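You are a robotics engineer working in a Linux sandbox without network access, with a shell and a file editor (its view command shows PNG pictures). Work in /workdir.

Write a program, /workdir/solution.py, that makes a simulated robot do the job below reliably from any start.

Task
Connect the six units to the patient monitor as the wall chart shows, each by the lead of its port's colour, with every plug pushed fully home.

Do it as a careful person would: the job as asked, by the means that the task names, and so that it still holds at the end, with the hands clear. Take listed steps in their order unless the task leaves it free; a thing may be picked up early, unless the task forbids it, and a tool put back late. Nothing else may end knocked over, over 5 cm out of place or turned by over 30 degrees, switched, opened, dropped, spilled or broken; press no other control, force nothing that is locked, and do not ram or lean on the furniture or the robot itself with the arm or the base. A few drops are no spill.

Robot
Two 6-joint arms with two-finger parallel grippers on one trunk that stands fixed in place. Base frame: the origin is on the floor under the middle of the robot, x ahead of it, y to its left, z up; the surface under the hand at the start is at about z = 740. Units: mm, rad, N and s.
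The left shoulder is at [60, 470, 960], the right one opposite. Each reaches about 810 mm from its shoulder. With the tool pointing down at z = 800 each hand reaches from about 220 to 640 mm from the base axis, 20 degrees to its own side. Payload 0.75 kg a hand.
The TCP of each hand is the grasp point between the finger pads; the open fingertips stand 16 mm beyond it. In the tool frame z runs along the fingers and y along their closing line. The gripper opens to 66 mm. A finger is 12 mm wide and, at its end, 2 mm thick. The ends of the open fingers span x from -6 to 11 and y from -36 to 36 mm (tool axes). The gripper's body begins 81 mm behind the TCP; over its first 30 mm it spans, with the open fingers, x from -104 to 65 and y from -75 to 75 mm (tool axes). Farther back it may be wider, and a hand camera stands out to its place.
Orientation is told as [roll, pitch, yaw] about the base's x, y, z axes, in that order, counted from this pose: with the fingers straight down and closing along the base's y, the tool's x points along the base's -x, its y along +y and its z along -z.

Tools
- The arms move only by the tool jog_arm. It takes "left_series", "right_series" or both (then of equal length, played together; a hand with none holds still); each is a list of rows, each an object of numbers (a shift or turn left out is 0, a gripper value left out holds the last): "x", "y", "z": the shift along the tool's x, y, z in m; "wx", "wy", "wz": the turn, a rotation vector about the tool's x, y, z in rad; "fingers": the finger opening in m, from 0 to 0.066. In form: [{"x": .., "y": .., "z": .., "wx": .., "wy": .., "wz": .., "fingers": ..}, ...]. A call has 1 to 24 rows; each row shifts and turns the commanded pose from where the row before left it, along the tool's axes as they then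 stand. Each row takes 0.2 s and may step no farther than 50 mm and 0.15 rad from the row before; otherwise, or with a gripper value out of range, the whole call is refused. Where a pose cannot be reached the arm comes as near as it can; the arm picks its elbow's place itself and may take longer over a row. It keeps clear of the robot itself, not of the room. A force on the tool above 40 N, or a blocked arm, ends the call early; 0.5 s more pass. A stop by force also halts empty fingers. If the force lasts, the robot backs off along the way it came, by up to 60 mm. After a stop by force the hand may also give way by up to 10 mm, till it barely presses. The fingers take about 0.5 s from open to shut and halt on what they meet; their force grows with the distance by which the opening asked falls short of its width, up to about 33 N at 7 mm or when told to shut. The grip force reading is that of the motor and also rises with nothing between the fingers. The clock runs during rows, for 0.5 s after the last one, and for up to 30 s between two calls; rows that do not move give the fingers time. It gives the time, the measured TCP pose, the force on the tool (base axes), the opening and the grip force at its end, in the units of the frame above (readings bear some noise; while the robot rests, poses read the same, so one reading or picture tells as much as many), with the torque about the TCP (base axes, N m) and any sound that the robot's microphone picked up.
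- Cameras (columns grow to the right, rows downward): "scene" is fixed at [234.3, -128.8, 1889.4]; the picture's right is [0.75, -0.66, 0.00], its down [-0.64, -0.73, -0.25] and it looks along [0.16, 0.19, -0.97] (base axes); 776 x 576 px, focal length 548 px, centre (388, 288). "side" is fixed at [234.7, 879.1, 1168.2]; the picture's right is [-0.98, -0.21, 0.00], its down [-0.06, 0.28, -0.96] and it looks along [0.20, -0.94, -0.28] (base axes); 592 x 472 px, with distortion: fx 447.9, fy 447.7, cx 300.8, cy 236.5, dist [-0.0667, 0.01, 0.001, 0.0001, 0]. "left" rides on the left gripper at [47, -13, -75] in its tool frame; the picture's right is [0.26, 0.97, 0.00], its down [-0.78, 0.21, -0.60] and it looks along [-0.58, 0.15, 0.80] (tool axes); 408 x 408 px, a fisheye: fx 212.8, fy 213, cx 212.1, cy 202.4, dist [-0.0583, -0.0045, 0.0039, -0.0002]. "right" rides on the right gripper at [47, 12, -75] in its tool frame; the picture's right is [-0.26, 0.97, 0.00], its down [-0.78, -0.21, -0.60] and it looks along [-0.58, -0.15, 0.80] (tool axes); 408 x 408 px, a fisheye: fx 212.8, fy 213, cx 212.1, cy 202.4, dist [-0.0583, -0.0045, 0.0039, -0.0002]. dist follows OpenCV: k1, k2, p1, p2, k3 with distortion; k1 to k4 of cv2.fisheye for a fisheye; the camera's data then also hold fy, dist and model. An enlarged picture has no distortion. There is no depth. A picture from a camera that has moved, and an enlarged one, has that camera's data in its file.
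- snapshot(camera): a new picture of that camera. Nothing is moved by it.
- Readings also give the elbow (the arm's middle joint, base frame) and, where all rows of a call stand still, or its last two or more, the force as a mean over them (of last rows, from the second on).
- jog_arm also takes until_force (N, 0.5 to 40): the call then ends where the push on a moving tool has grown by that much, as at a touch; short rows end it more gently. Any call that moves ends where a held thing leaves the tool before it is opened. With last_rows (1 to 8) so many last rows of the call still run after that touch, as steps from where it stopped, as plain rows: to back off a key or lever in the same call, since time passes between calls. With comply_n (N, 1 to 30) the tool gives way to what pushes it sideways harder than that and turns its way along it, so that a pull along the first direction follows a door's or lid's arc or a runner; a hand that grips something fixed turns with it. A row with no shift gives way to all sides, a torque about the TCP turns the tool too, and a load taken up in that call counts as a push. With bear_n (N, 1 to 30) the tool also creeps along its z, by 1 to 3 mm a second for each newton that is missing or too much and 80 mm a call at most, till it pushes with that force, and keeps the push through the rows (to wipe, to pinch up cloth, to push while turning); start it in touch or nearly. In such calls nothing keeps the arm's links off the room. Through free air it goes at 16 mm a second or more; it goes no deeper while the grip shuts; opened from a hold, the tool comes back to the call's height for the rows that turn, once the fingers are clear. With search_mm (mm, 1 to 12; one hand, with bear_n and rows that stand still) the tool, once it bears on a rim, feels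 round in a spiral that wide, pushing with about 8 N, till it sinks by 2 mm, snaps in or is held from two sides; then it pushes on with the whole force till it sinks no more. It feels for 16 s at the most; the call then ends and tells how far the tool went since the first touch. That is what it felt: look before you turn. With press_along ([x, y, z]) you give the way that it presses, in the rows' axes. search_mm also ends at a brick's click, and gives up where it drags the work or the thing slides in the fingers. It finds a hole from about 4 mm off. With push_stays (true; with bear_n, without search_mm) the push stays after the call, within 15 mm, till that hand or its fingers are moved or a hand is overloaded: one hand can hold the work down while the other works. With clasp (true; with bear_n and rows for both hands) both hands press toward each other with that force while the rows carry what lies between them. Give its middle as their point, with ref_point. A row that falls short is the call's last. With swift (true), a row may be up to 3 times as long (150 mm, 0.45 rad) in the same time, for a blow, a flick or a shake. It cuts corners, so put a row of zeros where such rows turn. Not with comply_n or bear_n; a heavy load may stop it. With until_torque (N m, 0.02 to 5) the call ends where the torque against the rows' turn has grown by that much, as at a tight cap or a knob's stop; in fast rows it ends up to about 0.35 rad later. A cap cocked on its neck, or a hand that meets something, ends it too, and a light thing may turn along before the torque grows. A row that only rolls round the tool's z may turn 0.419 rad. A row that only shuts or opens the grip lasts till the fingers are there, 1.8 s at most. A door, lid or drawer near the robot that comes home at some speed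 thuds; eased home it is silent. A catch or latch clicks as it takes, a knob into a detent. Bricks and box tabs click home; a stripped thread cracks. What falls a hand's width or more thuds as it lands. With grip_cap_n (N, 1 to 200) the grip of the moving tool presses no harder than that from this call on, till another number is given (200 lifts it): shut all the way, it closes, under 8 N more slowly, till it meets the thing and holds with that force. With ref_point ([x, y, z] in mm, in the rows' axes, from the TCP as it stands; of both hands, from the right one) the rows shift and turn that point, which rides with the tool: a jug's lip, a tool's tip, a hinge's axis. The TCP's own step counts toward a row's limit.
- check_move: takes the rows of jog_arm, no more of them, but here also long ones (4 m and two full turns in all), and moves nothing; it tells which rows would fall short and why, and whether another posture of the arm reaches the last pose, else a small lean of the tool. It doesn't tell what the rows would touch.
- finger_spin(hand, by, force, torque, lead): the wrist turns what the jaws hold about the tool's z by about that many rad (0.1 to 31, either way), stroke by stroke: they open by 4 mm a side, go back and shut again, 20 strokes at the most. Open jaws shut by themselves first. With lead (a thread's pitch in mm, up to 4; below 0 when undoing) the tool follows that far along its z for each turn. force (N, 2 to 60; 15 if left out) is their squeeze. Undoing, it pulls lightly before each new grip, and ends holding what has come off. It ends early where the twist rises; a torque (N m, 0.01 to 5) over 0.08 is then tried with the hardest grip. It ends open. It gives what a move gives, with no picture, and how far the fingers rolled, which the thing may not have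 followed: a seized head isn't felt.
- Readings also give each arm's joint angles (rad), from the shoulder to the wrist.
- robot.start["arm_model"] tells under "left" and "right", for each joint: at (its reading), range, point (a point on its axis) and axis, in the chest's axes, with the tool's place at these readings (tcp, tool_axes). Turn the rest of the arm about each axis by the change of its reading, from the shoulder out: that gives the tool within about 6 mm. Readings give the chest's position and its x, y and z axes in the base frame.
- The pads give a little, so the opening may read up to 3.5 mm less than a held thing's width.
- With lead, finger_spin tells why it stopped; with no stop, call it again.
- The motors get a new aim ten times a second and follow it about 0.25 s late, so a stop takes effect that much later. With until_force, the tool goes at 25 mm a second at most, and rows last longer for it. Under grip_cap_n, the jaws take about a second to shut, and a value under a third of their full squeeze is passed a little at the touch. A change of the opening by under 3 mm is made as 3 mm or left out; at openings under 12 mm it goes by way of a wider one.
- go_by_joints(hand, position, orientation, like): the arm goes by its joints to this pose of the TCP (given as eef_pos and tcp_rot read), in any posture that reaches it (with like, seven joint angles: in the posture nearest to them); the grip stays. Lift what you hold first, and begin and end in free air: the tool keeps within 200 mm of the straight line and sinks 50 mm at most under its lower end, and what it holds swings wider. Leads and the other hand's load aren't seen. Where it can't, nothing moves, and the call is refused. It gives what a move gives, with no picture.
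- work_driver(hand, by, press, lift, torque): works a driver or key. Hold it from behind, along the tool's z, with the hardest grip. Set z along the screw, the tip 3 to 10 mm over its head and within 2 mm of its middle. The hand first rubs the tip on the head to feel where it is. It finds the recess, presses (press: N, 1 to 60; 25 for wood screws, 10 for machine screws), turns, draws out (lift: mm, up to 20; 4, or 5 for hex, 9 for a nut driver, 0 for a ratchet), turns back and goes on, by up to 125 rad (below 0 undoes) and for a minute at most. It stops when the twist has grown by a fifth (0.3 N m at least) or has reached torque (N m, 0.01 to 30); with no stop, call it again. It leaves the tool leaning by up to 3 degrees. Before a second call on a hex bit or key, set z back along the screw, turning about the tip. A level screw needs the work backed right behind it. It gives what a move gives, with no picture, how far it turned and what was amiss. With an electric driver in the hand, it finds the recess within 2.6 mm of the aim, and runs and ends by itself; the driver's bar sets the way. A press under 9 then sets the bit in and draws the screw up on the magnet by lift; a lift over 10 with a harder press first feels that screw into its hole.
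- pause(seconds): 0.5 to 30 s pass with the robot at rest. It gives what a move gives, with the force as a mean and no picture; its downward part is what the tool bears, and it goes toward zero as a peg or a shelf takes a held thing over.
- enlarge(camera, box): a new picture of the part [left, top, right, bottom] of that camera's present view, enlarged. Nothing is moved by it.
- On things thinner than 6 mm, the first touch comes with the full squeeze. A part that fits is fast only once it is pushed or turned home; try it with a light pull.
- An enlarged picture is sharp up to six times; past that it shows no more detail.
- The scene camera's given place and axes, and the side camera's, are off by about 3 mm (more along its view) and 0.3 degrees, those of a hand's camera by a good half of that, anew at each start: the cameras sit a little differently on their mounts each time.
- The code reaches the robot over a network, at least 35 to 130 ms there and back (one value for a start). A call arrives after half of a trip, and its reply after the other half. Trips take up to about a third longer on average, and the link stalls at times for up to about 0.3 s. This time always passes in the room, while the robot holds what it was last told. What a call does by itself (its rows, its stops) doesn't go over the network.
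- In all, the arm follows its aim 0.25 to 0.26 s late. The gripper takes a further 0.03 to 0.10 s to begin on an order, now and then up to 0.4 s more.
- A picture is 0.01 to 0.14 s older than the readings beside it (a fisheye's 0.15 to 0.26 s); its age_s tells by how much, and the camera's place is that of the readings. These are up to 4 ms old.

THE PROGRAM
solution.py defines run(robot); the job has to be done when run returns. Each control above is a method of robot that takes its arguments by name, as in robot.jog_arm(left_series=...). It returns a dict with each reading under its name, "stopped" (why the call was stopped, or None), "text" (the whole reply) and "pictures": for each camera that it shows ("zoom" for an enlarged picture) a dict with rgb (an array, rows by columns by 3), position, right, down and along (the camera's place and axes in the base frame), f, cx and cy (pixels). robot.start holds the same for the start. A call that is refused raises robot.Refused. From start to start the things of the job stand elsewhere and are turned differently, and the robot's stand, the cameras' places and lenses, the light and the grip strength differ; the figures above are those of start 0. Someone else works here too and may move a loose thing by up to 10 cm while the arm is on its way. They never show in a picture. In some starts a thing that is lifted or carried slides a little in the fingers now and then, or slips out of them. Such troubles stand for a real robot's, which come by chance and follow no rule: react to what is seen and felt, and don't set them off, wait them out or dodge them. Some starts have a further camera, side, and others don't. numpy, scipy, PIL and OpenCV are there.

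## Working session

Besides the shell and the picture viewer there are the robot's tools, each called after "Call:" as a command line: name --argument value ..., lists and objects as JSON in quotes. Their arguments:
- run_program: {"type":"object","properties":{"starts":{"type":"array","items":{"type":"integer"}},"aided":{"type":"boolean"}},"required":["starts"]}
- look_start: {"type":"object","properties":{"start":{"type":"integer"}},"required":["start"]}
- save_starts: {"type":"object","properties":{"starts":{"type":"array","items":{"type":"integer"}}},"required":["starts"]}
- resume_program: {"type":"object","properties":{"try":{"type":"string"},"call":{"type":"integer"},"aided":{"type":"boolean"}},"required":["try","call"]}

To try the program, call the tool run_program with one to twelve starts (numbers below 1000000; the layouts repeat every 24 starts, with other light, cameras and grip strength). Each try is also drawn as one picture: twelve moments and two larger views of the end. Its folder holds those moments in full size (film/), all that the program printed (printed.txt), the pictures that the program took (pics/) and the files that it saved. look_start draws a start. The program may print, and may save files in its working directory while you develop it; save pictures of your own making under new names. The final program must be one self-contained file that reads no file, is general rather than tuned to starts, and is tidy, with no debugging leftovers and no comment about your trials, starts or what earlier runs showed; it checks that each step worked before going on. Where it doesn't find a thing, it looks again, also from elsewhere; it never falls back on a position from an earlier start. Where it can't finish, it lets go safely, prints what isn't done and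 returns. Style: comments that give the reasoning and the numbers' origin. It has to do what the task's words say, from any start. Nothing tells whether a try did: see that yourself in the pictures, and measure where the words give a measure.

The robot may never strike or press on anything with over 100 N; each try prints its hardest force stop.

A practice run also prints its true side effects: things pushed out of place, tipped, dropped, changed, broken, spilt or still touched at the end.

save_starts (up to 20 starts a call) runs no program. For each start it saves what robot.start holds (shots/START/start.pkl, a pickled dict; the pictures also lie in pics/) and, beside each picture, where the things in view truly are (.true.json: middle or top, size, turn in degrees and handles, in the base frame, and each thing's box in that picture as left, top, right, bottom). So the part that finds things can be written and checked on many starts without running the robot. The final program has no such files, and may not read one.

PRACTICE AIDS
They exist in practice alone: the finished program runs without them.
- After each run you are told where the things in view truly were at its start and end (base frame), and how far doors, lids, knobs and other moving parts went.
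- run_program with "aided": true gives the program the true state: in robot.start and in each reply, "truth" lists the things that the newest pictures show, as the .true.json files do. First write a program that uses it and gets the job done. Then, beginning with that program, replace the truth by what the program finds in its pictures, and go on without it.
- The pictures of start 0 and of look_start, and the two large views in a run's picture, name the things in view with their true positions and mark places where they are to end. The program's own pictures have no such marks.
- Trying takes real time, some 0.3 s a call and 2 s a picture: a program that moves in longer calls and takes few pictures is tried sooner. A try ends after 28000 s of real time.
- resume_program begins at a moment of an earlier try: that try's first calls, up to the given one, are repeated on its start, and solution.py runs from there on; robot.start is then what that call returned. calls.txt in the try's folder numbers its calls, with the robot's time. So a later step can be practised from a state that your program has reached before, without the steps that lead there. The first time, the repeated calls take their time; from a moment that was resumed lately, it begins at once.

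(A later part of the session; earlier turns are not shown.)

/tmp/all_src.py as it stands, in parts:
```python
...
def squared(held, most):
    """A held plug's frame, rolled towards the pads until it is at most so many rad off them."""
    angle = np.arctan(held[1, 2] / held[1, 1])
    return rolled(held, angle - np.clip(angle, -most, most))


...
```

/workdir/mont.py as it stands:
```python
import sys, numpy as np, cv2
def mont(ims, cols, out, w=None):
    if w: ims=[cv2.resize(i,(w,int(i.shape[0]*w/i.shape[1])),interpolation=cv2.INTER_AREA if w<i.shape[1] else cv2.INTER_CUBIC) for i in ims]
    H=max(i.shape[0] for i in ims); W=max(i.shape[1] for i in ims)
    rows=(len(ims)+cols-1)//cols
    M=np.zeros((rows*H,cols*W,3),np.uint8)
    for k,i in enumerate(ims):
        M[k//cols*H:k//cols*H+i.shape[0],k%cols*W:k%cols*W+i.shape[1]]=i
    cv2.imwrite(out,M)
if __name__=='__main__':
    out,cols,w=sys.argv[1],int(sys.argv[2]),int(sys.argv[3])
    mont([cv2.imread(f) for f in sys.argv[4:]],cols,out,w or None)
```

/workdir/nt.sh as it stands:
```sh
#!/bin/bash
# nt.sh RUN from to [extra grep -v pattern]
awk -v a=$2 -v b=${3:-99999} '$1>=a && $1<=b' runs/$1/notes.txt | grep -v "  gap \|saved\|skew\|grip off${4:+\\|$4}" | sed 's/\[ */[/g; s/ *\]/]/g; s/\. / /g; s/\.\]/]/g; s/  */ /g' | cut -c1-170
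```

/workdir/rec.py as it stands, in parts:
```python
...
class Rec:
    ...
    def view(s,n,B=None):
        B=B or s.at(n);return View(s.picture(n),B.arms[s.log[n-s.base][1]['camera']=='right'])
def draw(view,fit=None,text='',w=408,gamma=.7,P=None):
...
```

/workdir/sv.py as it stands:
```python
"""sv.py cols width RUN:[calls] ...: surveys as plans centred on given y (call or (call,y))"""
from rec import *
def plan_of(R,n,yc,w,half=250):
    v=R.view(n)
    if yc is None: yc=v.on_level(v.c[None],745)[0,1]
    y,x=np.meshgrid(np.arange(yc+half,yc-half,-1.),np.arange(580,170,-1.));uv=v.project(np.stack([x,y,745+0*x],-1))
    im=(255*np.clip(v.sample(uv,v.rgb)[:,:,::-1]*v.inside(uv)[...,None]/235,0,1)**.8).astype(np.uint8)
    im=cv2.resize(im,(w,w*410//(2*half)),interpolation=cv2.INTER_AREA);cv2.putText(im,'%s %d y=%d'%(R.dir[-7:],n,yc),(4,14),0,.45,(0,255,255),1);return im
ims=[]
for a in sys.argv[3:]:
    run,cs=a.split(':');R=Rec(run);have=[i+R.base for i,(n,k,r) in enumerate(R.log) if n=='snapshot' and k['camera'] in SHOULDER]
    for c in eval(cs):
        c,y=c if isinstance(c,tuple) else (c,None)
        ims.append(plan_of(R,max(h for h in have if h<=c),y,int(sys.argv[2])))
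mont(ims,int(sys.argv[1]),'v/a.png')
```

```bash
cd /workdir && ./nt.sh 033_start1 562 579 ; ./nt.sh 033_start1 505 528 'fit'; echo; ./nt.sh 033_start5 500 600 'fit\|port\|near' ; echo; ./nt.sh 033_start2 130 700 'fit\|push\|port\|near\|standoff\|shut\|slack\|backed'
```

```text
562 in hand 91 0.83 [-0.7 0.5 0.6 0.9 -0.5 0.2] 17.2
563 port monitor 174 0.93 [0 -0.03 0.72 -0.01 -0 -0.11]
570 push 4 2 [3 -0.2 -0.1 -0.1 -0.1 -0.1] [-9 -13 4] 1.00 17.2
571 push 4 2 [4.3 0.1 -0.7 -0.1 0.1 -0.4] [-7 -10 7] 1.00 17.0
572 push 1.5 7 [5 0.1 -2.4 -0.2 0.4 -0.2] [-10 1 5] 1.00 17.2
573 push 1.5 12 [5.4 0.2 -2.8 -0.1 0.4 -0.2] [-15 -7 4] 1.00 17.2
574 push 1.5 17 [6 0.1 -2.8 0 0.4 -0.2] [-19 -8 0] 0.81 17.2
575 push 1.5 20 [6.4 0.6 -2.9 0.2 0.3 -0.1] [-21 -10 0] 0.69 17.2
576 push 1.5 23 [6.6 1 -3 0.2 0.3 -0.2] [-25 -17 3] 0.60 17.2
577 push 1.5 26 [6.8 1.3 -2.9 0.2 0.3 -0.2] [-27 -18 1] 0.53 17.2
578 TROUBLE the right arm was stopped: stopped (right hand): the force on the tool passed its limit at 40 N (the readings are from after the stop); the commanded pose is 
505 push 1.5 7 [6.3 0.3 -0.8 -0.1 0.8 0] [-14 1 5] 1.00 16.8
506 push 1.5 12 [6.6 0.1 -0.8 0.1 0.7 -0.1] [-20 0 4] 1.00 16.8
507 push 1.5 17 [8.7 0.2 -0.2 0 0.3 0] [-19 0 -0] 1.00 16.8
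508 push 2 17 [11.3 0 -0.2 -0.1 0.2 0.2] [-24 -0 0] 1.00 16.8 heard: snap
509 push 0.5 17 [11.4 0.2 -0.7 -0 0.3 0.3] [-24 -0 1] 1.00 16.8
509 HOME red red [11.4 0.2 -0.7]
516 ROUND black monitor [427 -240 748 -2 -1 -101] right [0 0 20 2] [0.67 0.4 1.94 2.74 -0.65 -0.41] [342 -199 746 0 0 -97]
520 standoff 104 1.00 [-0.1 -0.6 -0 1.9 1.4 0] [426 -240 748 -1 1 -101]
522 near 102 0.99 [0.2 0.2 0.2 0.1 -0.5 0.1] [426.3 -239.9 747.8 -0.3 0.4 -100.8]
525 shut 17.0 of 20.6
528 in hand 89 0.78 [0.9 -0.4 2.3 22.6 -1.4 0.1] 16.8
528 TROUBLE the right arm cannot follow a line

504 WAY black monitor [327 -328 748 -4 -2 -68] right [45 0 0 1] [0.91 0.49 2.06 -0.7 1.24 2.53] 
506 standoff 78 0.84 [0.9 -0.1 -0.4 4.5 3 0.6] [327 -329 747 0 1 -68]
511 shut 16.9 of 18.0
515 in hand 86 0.77 [-1.7 -1 0.7 -0.7 -1.1 0] 16.9
523 push 4 2 [1.8 -0.1 0.2 0.1 0 0.1] [-9 -12 4] 1.00 16.9
524 push 4 2 [2.8 0.2 -0.2 0.2 0.2 -0.1] [-10 -17 6] 1.00 16.9
525 push 1.5 7 [3.6 0.1 0.1 0.3 0.2 -0.6] [-11 -9 5] 1.00 16.9
526 push 1.5 12 [4.3 0.1 -0 0.3 0.3 -0.4] [-16 -9 5] 1.00 16.9
527 push 1.5 17 [4.8 0.3 -0 0.2 0.3 -0.2] [-21 -17 5] 0.80 16.9
528 push 1.5 20 [5.9 0.3 0.1 0.3 0.2 -0.4] [-24 -16 2] 0.68 16.9
529 push 1.5 23 [9.9 0.5 -0 0.4 0.2 -0.2] [-25 -24 3] 0.59 16.9 heard: snap
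530 TROUBLE the right arm was stopped: stopped (right hand): the force on the tool passed its limit at 40 N (the readings are from after the stop); the commanded pose is 
536 CHECK black monitor 98 0.85 [0.2 0.1 -0 -1.2 -0 0]
541 WAY black black [286 -345 747 -1 1 -78] right [45 0 0 1] [0.92 0.39 2.19 -0.59 1.19 2.68] 
543 standoff 88 0.93 [-0.6 -0.6 -0.5 1.2 -2.5 -0.5] [285 -345 747 0 -1 -78]
548 shut 16.9 of 18.0
551 in hand 96 0.86 [-0.3 -0.9 0.2 -0.2 -0.3 -0] 16.9
559 push 4 2 [2 -0.1 -0.1 0 0.2 0.1] [-5 -6 4] 1.00 16.9
560 push 4 2 [3.5 0.1 -0.4 -0.1 0.2 0] [-9 -8 6] 1.00 16.9
561 push 4 2 [4.2 0.1 -0.3 0 0.2 -0.1] [-10 -8 9] 1.00 16.9
562 push 1.5 7 [4.9 0.4 -0.3 0.1 0.2 -0] [-13 -7 7] 1.00 16.9
563 push 1.5 12 [6.2 -0.1 -0.5 0.2 0.1 0.1] [-17 -10 6] 1.00 16.9
564 push 1.5 17 [9.2 0.3 -0.2 0.2 0.2 -0.2] [-18 -9 3] 1.00 16.9 heard: snap
565 push 0.5 17 [10.3 0.3 -0.4 0.2 0.2 -0.2] [-20 -11 4] 1.00 16.9
565 HOME black black [10.3 0.3 -0.4]
577 ROUND green monitor [404 -216 747 -2 1 -108] right [0 0 0 2] [0.61 0.48 1.77 0.04 0.9 2.47] [314 -168 747 0 0 -71]
579 standoff 95 0.90 [-0 0.3 0.8 2 -0.1 -0.5] [404 -216 748 0 1 -108]
583 TROUBLE the fingers cannot get down beside the green plug
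590 ROUND green monitor [405 -216 747 -4 0 -109] right [45 1 0 6] [0.36 0.39 2.19 1.53 0.62 -2.21] [314 -168 747 0 0 -71]
593 standoff 72 0.78 [0.2 1.1 0.2 3.3 0.2 0.9] [406 -217 747 -0 0 -108]
594 TROUBLE the right arm was stopped: stopped in row 4 (right hand): the force on the tool passed its limit at 43 N (the readings are from after the stop); the commanded

188 harm {'yel>ora': 2.0, 'blu>ora': 0.6, 'gre>bla': 2.0, 'gre>ora': 0.6, 'bla>yel': 0.7}
188 ORDER ('orange', 'yellow', 'blue', 'red', 'black', 'green')
191 ROUND orange monitor [431 -44 746 -1 -1 -102] right [20 1 0 2] [0.79 0.74 1.31 0.27 0.83 -0.73] [421 -106 746 0 0 -21]
201 in hand 81 0.70 [0.7 -0.6 -0.1 -0.4 0.4 -0] 16.6
209 WAY orange monitor [422 -106 741 1 -1 -39] right [45 0 0 1] [1.07 0.85 1.29 -0.83 1.29 2.13] 
219 in hand 108 0.96 [0.6 0.6 -0.4 0.7 -3.9 -0.1] 16.6
221 in hand 106 0.95 [0.6 -0.1 -0.2 0.4 -0.1 -0] 16.6
240 HOME orange monitor [31.9 0.1 -0.9]
248 WAY orange orange [433 -200 744 -0 0 -36] right [45 0 0 1] [0.94 0.63 1.72 -0.95 1.05 2.18] 
257 in hand 107 0.96 [0.8 0.6 0.1 0.3 -0.6 -0.2] 16.6
280 HOME orange orange [31.7 -0 -1.1]
286 ROUND yellow monitor [366 -105 741 -5 -4 114] right [20 0 0 2] [0.72 0.52 1.75 0.58 0.74 -1.69] [384 -72 746 0 0 -21]
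298 in hand 110 0.98 [-0.4 0.6 0.2 0.1 0.4 0.7] 17.0
311 ROUND yellow monitor [367 -81 744 -5 -4 18] right [20 0 0 2] [1.04 0.55 1.7 -0.54 0.7 1.09] [403 16 746 0 0 9]
320 in hand 107 0.94 [-0.5 0.6 -0.4 0 -3.1 0.1] 16.6
332 ROUND yellow monitor [334 -20 745 -2 -3 30] left [20 0 0 2] [-1.2 0.93 0.95 0.42 1.31 -1.85] [375 -14 746 0 0 9]
335 WAY yellow monitor [335 -20 748 -15 -0 27] left [45 0 0 1] [-1.33 0.91 1.17 0.9 1.22 -2.31] 
345 in hand 103 0.92 [-0.3 -0.2 0.5 0 0.5 0.6] 16.6
366 HOME yellow monitor [30.9 1.1 -0.2]
391 TROUBLE no loose yellow plug was found
415 TROUBLE no loose yellow plug was found
441 TROUBLE no loose yellow plug was found
446 ROUND blue monitor [347 377 741 -5 1 93] left [20 0 0 2] [-0.52 0.23 2.24 0.44 0.83 -2.48] [379 148 746 0 0 69]
455 in hand 109 0.96 [0.3 -0.1 -0 -0.2 0.1 -0.3] 16.6
463 ROUND blue monitor [435 178 746 -0 0 35] left [45 0 0 2] [-0.97 0.67 1.64 0.92 1.08 -2.15] [386 109 746 0 0 39]
473 in hand 104 0.93 [0.5 -0.1 -1.3 0.2 -6.5 0.3] 16.6
487 ROUND blue monitor [391 112 746 -0 -0 13] left [20 0 0 2] [-0.95 0.58 1.63 0.44 0.84 -1.45] [395 52 746 0 0 9]
497 in hand 105 0.92 [-0 -0.2 -0 -0.1 0.5 -0.2] 16.6
505 ROUND blue monitor [398 52 741 -2 1 -8] left [20 0 0 2] [-0.97 0.67 1.45 0.3 0.8 -1.01] [410 -37 746 0 0 -21]
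514 in hand 113 0.99 [-0.1 -0.2 0.1 0.2 -0.3 -0.1] 16.6
528 WAY blue monitor [409 -40 744 1 6 -25] right [45 0 0 1] [1.12 0.88 1.17 -0.74 1.19 1.88] 
538 in hand 112 0.98 [2.4 0.4 -4.5 -1.2 -26.4 1.4] 17.0
538 TROUBLE no free way for the blue plug
541 in hand 104 0.91 [-0.4 0.1 0.4 -0 0.3 0.1] 16.6
556 WAY blue monitor [419 -88 746 -0 3 -15] right [45 0 0 1] [1.07 0.71 1.54 -0.94 0.94 1.93] 
566 in hand 107 0.94 [2.1 0.6 -3.3 -1.1 -31.1 1] 17.0
566 TROUBLE no free way for the blue plug
569 in hand 110 0.96 [0.1 -0 -0.2 0.3 0 -0.3] 17.0
581 WAY blue monitor [471 -77 745 0 2 -29] right [45 0 0 1] [1.01 0.92 1.11 -0.82 1.2 1.87] 
592 in hand 106 0.95 [0.1 0.6 0.3 0.1 -0.1 -0.3] 16.6
607 HOME blue monitor [10.1 0.3 -0.4]
617 WAY blue blue [317 217 745 -1 -1 81] left [45 0 0 1] [-1.05 0.68 1.62 0.48 1.5 -2.67] 
627 in hand 102 0.90 [0.3 -0.2 -0.4 0.3 -3.9 0.4] 16.6
629 in hand 103 0.91 [0 -0 -0 -0.2 0 -0] 16.6
643 HOME blue blue [10.8 1.4 -0.6]
667 TROUBLE no loose red plug was found
```

```bash
cd /workdir && OMP_NUM_THREADS=1 python3 sv.py 4 380 "033_start2:[(190,-120),(247,-120),(285,-120),(305,-100),(327,-50),(374,0),(445,280),(462,200),(504,150),(555,50)]" "033_start5:[(503,-300),(572,-200)]"
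```

```text
(no output)
```

View /workdir/v/a.png

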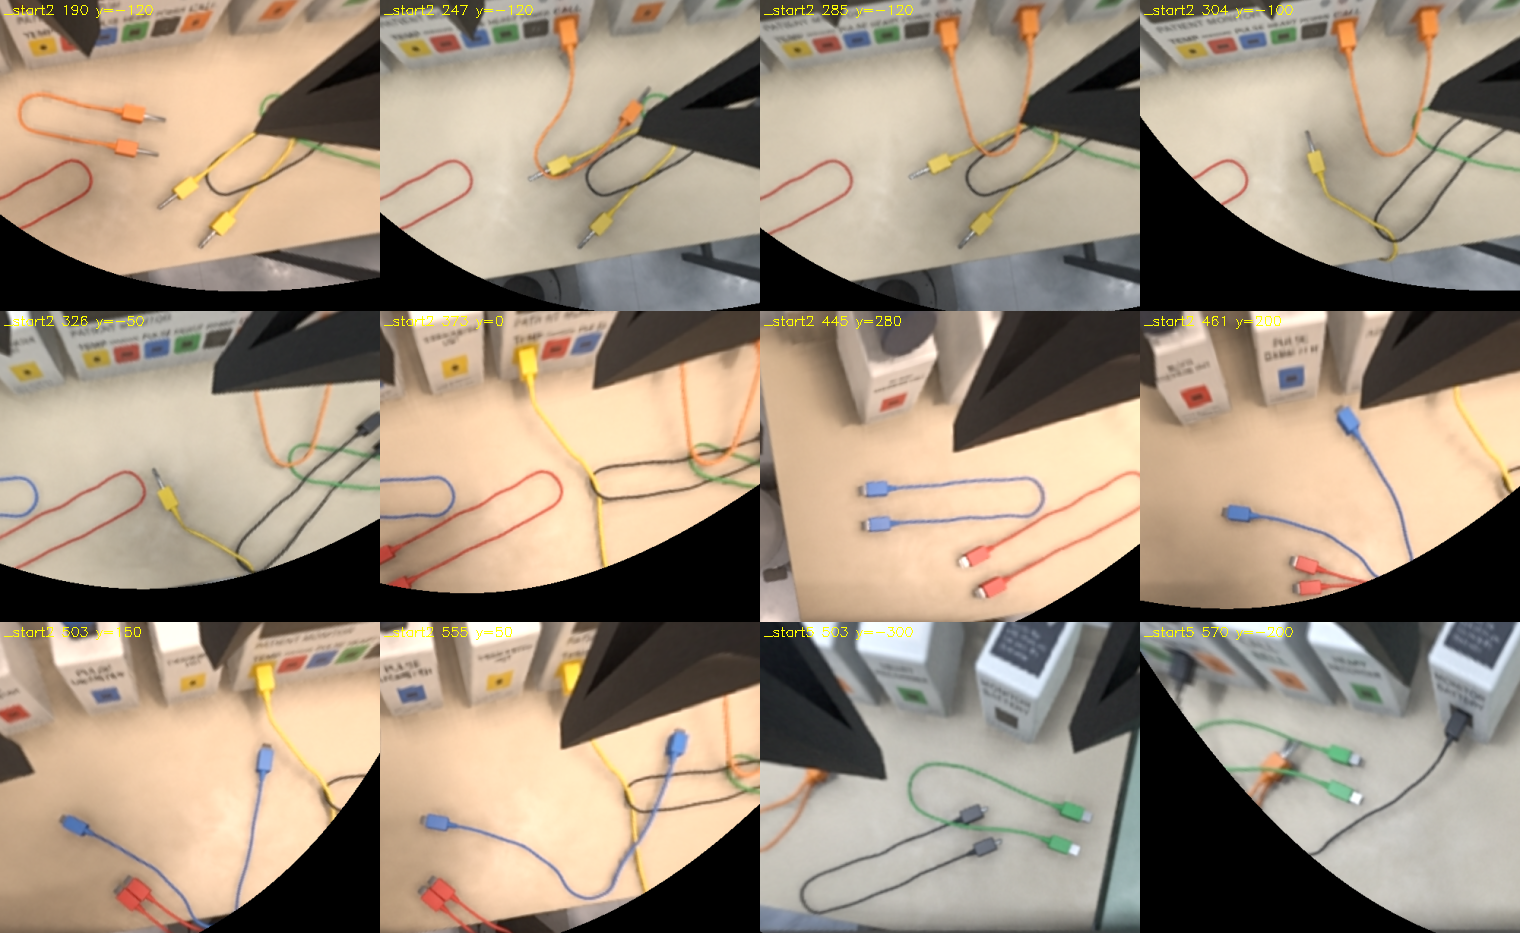

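```bash
cd /workdir && ./nt.sh 033_start8 95 400 'fit\|push\|port\|near\|slack\|backed'; echo; ./nt.sh 033_start10 150 700 'fit\|push\|port\|near\|standoff\|shut\|slack\|backed'
```

```text
100 harm {'yel>ora': 2.0, 'red>blu': 2.1, 'blu>ora': 0.3, 'gre>yel': 0.3, 'gre>bla': 1.4, 'gre>ora': 1.3}
100 ORDER ('orange', 'yellow', 'blue', 'red', 'black', 'green')
103 ROUND orange monitor [468 25 747 -2 -1 -119] right [30 1 20 2] [0.95 0.86 1.15 -0.37 0.61 0.05] [437 -69 747 0 0 -24]
106 standoff 128 0.94 [0.5 -0.5 0.5 1.4 0.5 0.2] [467 25 748 -1 -0 -119]
111 shut 17.2 of 20.6
115 in hand 107 0.68 [0.2 -0.4 1.3 23 -0 -0.8] 17.1
115 TROUBLE the right arm cannot follow a line
118 in hand 111 0.71 [-0.1 0 -0.1 0.3 -0.2 0.1] 17.1
155 ROUND orange monitor [413 -71 747 -1 1 -60] right [20 0 0 2] [0.95 0.91 0.99 -0.3 1.41 2.07] [405 -72 747 0 0 -24]
158 standoff 86 0.61 [-3.9 -2.2 17.8 -2.3 7.9 -1.6] [410 -69 765 -3 9 -62]
158 ROUND orange monitor [410 -69 765 -3 9 -62] right [20 0 0 2] [0.9 0.86 0.99 -0.16 1.41 2] [430 -7 747 0 0 6]
160 standoff 81 0.56 [1 0 -1.3 -1.9 -0.6 -1.6] [410 -70 764 -5 9 -63]
160 TROUBLE the orange plug is no longer where it was
188 WAY orange monitor [410 -69 761 7 4 -59] right [45 0 0 1] [1.09 1 0.88 -0.65 1.59 2.26] 
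191 standoff 98 0.72 [-1.6 -0.5 4.1 -6.5 0.5 -1.1] [409 -69 765 0 5 -60]
193 TROUBLE the right arm cannot follow a line
200 ROUND yellow monitor [333 -20 746 1 -1 137] right [20 0 0 2] [0.89 0.77 1.26 0.4 1.14 -1.67] [392 47 747 0 0 6]
203 standoff 100 0.98 [-0.3 0.3 2.2 -0.5 -0.6 0.3] [333 -20 748 1 -1 137]
208 shut 18.4 of 18.0
212 in hand 107 0.96 [-0.7 0.5 -0.1 0.5 -0.6 0.1] 17.8
226 WAY yellow monitor [390 48 750 -5 15 19] left [45 0 0 1] [-1.09 0.72 1.39 0.62 0.98 -1.79] 
228 standoff 138 0.99 [1.5 -0.6 -0.4 3.8 -7.2 0.5] [392 48 749 -1 8 20]
233 shut 17.6 of 18.0
236 in hand 108 0.98 [-1.1 0.7 0.2 0.7 -0.2 -0] 17.8
258 STUCK yellow monitor [28.1 -0.5 -2]
263 CHECK yellow monitor 117 0.75 [-3.5 0.4 -0 1.8 -0.1 -0.2]
265 CHECK yellow monitor 120 0.76 [-3.6 0.4 -0 1.5 -0.1 -0.2]
287 TROUBLE no loose yellow plug was found
299 ROUND yellow yellow [240 201 736 -0 1 140] left [-25 1 0 2] [-0.92 0.48 1.84 -0.09 1.23 -0.18] [276 235 747 0 0 96]
301 standoff 96 0.99 [-2.6 -0.6 10.1 -0 -0.9 0.1] [242 200 747 -0 0 140]
301 ROUND yellow yellow [242 200 747 -0 0 140] left [-25 1 0 2] [-0.92 0.5 1.82 -0.1 1.25 -0.18] [276 234 747 0 0 96]
303 standoff 97 0.99 [-0.1 0.6 -0 0.5 -0.4 0.2] [241 199 746 0 -0 141]
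308 shut 16.9 of 18.0
311 in hand 91 0.87 [0.1 -0.2 0.4 -0.7 2.2 0.1] 16.9
320 WAY yellow yellow [275 233 741 -0 8 121] left [45 0 0 1] [-0.89 0.59 1.71 -3.06 -1.48 0.1] 
323 standoff 98 0.99 [2.6 -0.8 6.7 -0.4 -9.6 -1] [274 237 747 -1 -2 120]
328 shut 16.9 of 18.0
332 in hand 110 1.00 [0.1 0.3 -0.1 -0.2 -0 0.7] 16.9
356 HOME yellow yellow [33.4 -4.2 0.6]
362 ROUND blue monitor [417 337 747 3 -2 111] left [20 1 0 2] [-0.21 0.32 2.08 -0.5 0.67 1.37] [401 275 747 0 0 66]
364 standoff 82 0.82 [-1.4 0 1.1 -2.9 1.2 -1.1] [418 335 748 1 -0 110]
369 shut 16.9 of 18.0
372 in hand 56 0.48 [-5.4 -0.7 -0.3 0.2 -15.7 -0] 16.9
372 TROUBLE the blue plug is not seen in the fingers
375 in hand 58 0.50 [-3.9 -0.6 1.2 -0.1 -17.5 0.4] 16.9
378 in hand 54 0.46 [-5.3 -0.7 -0.2 0.2 -16 -0] 16.9
381 in hand 56 0.48 [-4.9 -0.6 0.2 -0.2 -16.4 0.3] 16.9
384 ROUND blue monitor [369 435 743 54 -8 126] left [45 1 -24 2] [0.35 0.38 2.23 2.21 -1.03 -1.39] [390 377 747 0 0 96]
387 standoff 116 0.89 [-1.6 7.1 2.9 35.2 2.6 -6.9] [369 432 750 90 -1 124]
387 ROUND blue monitor [369 432 750 90 -1 124] left [45 1 -60 2] [0.39 0.43 2.22 2.13 -1.1 -1.22] [390 374 747 0 0 96]
389 standoff 73 0.89 [1.2 1.6 0.4 -0.4 -0.4 -0.5] [369 433 751 89 -0 123]
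394 shut 12.9 of 19.7
397 in hand 52 0.68 [-1.1 7 4.6 32.3 -3.7 2.4] 13.0
397 TROUBLE the left arm cannot follow a line

150 ROUND orange monitor [391 -255 748 1 4 -140] right [0 1 0 2] [0.59 0.38 1.94 -0.02 0.75 -0.1] [382 -283 746 0 0 -103]
160 in hand 86 0.75 [0.2 -0.2 -0.3 0.8 1.7 0.3] 16.8
168 ROUND orange monitor [381 -284 745 1 -0 -134] right [20 1 0 2] [0.48 0.22 2.26 0.28 0.34 -0.57] [357 -248 746 0 0 -43]
177 in hand 82 0.71 [-0.4 -0.1 -0.2 -0.5 0.9 0.1] 16.8
184 WAY orange monitor [381 -186 742 87 3 -45] right [45 0 -90 1] [1.04 0.64 1.67 -0.76 1.21 2.21] 
192 TROUBLE no free way for the orange plug
199 WAY orange monitor [393 -169 750 90 2 -28] right [45 0 -90 1] [1.05 0.57 1.8 -0.94 0.99 2.16] 
207 TROUBLE no free way for the orange plug
214 ROUND orange monitor [399 -153 742 100 7 -21] right [0 1 -78 2] [0.63 0.46 1.86 0.53 0.63 -2.54] [419 -127 746 0 0 -13]
217 WAY orange monitor [396 -155 749 -79 0 -23] right [45 0 90 1] [1.06 0.53 1.93 -1.2 0.83 2.46] 
227 in hand 91 0.91 [1.6 0.4 0 0.4 -0.1 -0.9] 12.8
246 HOME orange monitor [31.9 -0.5 -0.5]
254 WAY orange orange [351 -236 756 -67 -14 -55] right [35 0 90 1] [1.14 0.49 2.11 2.02 -1.09 -0.13] 
257 WAY orange orange [353 -237 749 -90 -14 -54] right [45 0 90 1] [1.1 0.68 1.8 -0.88 1.4 2.55] 
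268 in hand 97 0.96 [0.6 0.2 0.2 0.3 0.7 0.2] 12.8
288 HOME orange orange [31.6 -0.4 -0.6]
294 WAY yellow monitor [328 -157 744 -3 -1 67] right [45 0 0 1] [0.72 0.32 2.4 -0.73 -0.44 0.32] 
305 in hand 103 0.94 [0.1 0.1 0.1 -0 -0.4 0.4] 16.8
322 STUCK yellow monitor [22.1 -0.1 -0.6]
328 CHECK yellow monitor 144 0.92 [-10 0.5 -0 0.5 -0.1 -0.3]
330 CHECK yellow monitor 144 0.92 [-10 0.6 -0 0.6 -0.1 -0.3]
335 TROUBLE the yellow plug lies out of reach
347 WAY yellow yellow [317 88 745 0 -1 102] left [25 0 0 1] [-1.04 0.86 1.11 0.14 1.61 -2.84] 
359 in hand 103 0.91 [0.3 0.1 1.9 -0.3 2.5 0.8] 16.8
382 HOME yellow yellow [32.1 -0.7 -1.2]
388 ROUND blue monitor [479 154 745 2 0 69] left [20 0 0 2] [-0.76 0.89 1.02 0.31 1.41 -2.04] [468 95 746 0 0 48]
398 in hand 112 0.99 [0.1 0.1 -0.2 -0.6 0.2 0.3] 16.8
405 ROUND blue monitor [473 104 745 2 -0 65] left [20 0 0 2] [-0.83 1.03 0.75 0.31 1.53 -2.01] [433 82 746 0 0 78]
414 in hand 103 0.91 [0.2 0.2 1.2 -0.1 -0.7 0.3] 16.8
421 WAY blue monitor [449 107 745 -1 -0 79] right [45 0 0 1] [0.88 1.01 0.95 0.68 0.54 -0.97] 
434 in hand 102 0.94 [-0.1 0 -0.2 0.1 -0.1 0.6] 16.8
448 HOME blue monitor [10.8 -0.6 -0.2]
457 WAY blue blue [427 121 745 1 0 61] left [25 0 0 1] [-0.91 0.84 1.14 0.39 1.37 -2.09] 
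466 in hand 110 0.97 [-0.3 0.1 -0.3 -0.5 -0.1 0.2] 16.8
481 HOME blue blue [11.5 0.1 -0.6]
490 ROUND red monitor [399 224 746 -0 -0 91] left [20 0 0 2] [-0.74 0.59 1.59 0.27 1.21 -2.46] [380 136 746 0 0 78]
500 in hand 104 0.92 [0.2 0.1 -0 -0.1 0.1 0.4] 16.8
507 ROUND red monitor [383 163 746 -0 1 101] left [20 0 0 2] [-0.84 0.7 1.39 0.18 1.35 -2.66] [410 126 746 0 0 48]
517 in hand 104 0.92 [0.9 0.1 0 -0.4 0.1 1.2] 16.8
524 ROUND red monitor [417 148 746 0 0 71] left [20 1 0 2] [-0.6 0.59 1.61 -0.44 0.9 1.56] [459 47 746 0 0 78]
535 in hand 69 0.60 [-0.9 -0.1 0.8 0 0 -0.3] 16.8
543 ROUND red monitor [466 97 746 2 9 52] left [20 0 0 2] [-0.8 0.91 0.96 0.19 1.33 -1.75] [438 103 746 0 0 48]
552 in hand 84 0.74 [0.6 0.2 -0.5 0.8 -2.5 -0.8] 16.8
559 ROUND red monitor [443 104 743 1 14 55] left [20 0 0 2] [-0.8 0.8 1.16 0.11 1.22 -1.79] [363 60 746 0 0 18]
568 in hand 98 0.87 [0.2 0.2 0.5 -0.1 0.5 -0.4] 16.8
578 ROUND red monitor [358 81 753 3 -18 49] left [20 0 0 2] [-1.14 0.88 1.13 0.56 1.51 -2.15] [405 102 746 0 0 48]
580 WAY red monitor [358 82 749 -0 20 51] right [45 0 0 1] [1.1 0.87 1.08 -0.13 0.78 0.28] 
587 TROUBLE the fingers cannot get down beside the red plug
596 ROUND red monitor [359 81 746 -0 1 51] left [20 0 0 6] [-1.04 0.72 1.33 0.33 1.22 -2.06] [405 102 746 0 0 48]
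599 ROUND red monitor [358 81 750 0 22 51] left [20 0 0 6] [-0.89 0.64 1.45 -0.04 1.05 -1.77] [405 102 746 0 0 48]
609 in hand 102 0.90 [-0.4 0.2 -0 -0.2 -0.7 -0.5] 16.8
616 WAY red monitor [407 103 746 -1 2 51] right [45 0 0 1] [1.07 0.89 1.18 -0.39 0.36 0.5] 
620 ROUND red monitor [409 104 749 1 18 52] left [20 0 0 2] [-0.81 0.71 1.32 0.04 1.13 -1.73] [381 140 746 0 0 48]
630 in hand 107 0.95 [-0.3 0.2 0.5 -0.1 -0.2 -0.2] 16.8
638 ROUND black monitor [382 -416 746 -2 -1 -106] right [20 0 0 2] [0.33 0.37 2.02 -0.33 1.03 2.39] [373 -353 746 0 0 -72]
645 TROUBLE the fingers cannot get down beside the black plug
652 ROUND black monitor [382 -416 746 -2 2 -105] right [20 0 0 6] [0.31 0.33 2.05 -0.29 0.99 2.33] [385 -294 746 0 0 -102]
662 in hand 96 0.84 [-0.3 0.1 0.2 -0 -0.5 0.9] 16.8
670 ROUND black monitor [412 -341 747 -0 1 -69] right [20 0 0 2] [0.52 0.39 1.97 -0.43 0.88 2.01] [377 -333 746 0 0 -72]
675 TROUBLE the right arm was stopped: stopped (right hand): the force on the tool passed its limit at 40 N (the readings are from after the stop); the commanded pose is 
```

```bash
cd /workdir
./nt.sh 033_start10 305 323;./nt.sh 033_start8 250 259; OMP_NUM_THREADS=1 python3 - <<'E'
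from rec import *
ims=[]
for run,ns in (('033_start8',[231,236,263]),('033_start1',[557,562,584]),('033_start10',[642,328]),('033_start5',[581,593]),('033_start10',[585,674])):
    R=Rec(run)
    for n in ns:
        while R.log[n][0]!='enlarge': n-=1
        ims.append(draw(R.view(n),None,f'{run[-7:]} {n}',330))
mont(ims,4,'v/a.png')
E
```

```text
305 in hand 103 0.94 [0.1 0.1 0.1 -0 -0.4 0.4] 16.8
306 port monitor 148 0.89 [-0.45 -0.35 0.11 -0.03 0.05 0.22]
313 push 4 2 [4.1 -0.6 0.3 0.2 0 -0] [-5 -11 4] 1.00 16.8
314 push 4 2 [10.2 -0.4 0.3 0 -0.1 0.1] [-6 -11 2] 1.00 16.8
315 push 4 2 [12.7 -0.3 -0.1 0.4 0 -0.4] [-10 -17 6] 1.00 16.8
316 push 4 2 [15.2 -0.1 -0.3 0 -0.1 -0.2] [-9 -16 6] 1.00 16.8
317 push 4 2 [18 -0.2 -0.4 -0 -0.1 -0.2] [-10 -16 4] 1.00 16.8
318 push 4 2 [18.4 -0.1 -0.3 0 0 -0.2] [-12 -17 5] 1.00 16.8
319 push 1.5 7 [19 -0.2 -0.4 -0.1 0 -0.2] [-14 -13 3] 1.00 16.8
320 push 1.5 12 [20.2 -0.1 -0.3 -0.1 0 -0] [-18 -14 4] 1.00 16.8
321 push 1.5 17 [21.7 -0.3 -0.5 0.1 -0.1 -0.4] [-21 -13 4] 0.80 16.8
322 push 2 17 [22.1 -0.1 -0.6 0.1 -0.2 -0.4] [-27 -23 6] 0.80 16.8
322 STUCK yellow monitor [22.1 -0.1 -0.6]
250 push 4 7 [18.1 -0.5 -2.1 -0 0.1 -0.1] [-15 10 4] 1.00 18.4
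251 push 4 7 [18.2 -0.5 -2.1 -0 0.1 -0.1] [-18 12 8] 1.00 18.6
252 push 1.5 12 [19 -0.7 -1.8 -0.1 0.2 -0.1] [-19 10 5] 1.00 18.6
253 push 1.5 17 [19.4 -0.2 -1.9 -0.2 0.1 0.2] [-23 8 4] 1.00 18.4
254 push 1.5 20 [20.4 -0.4 -1.9 -0.2 0.1 -0] [-25 6 2] 0.92 18.4
255 push 1.5 23 [23.4 -0.1 -1.5 0.1 0.2 0] [-25 10 0] 0.80 18.4
256 push 2 23 [26.5 -0.3 -1.6 0.1 0.1 0.1] [-26 10 0] 0.80 18.4
257 push 2 23 [27.8 -0.5 -1.7 -0 0.1 0.1] [-29 14 4] 0.80 18.6
258 push 1.5 26 [28.1 -0.5 -2 -0 0.2 0.3] [-32 15 4] 0.71 18.8
258 STUCK yellow monitor [28.1 -0.5 -2]
```

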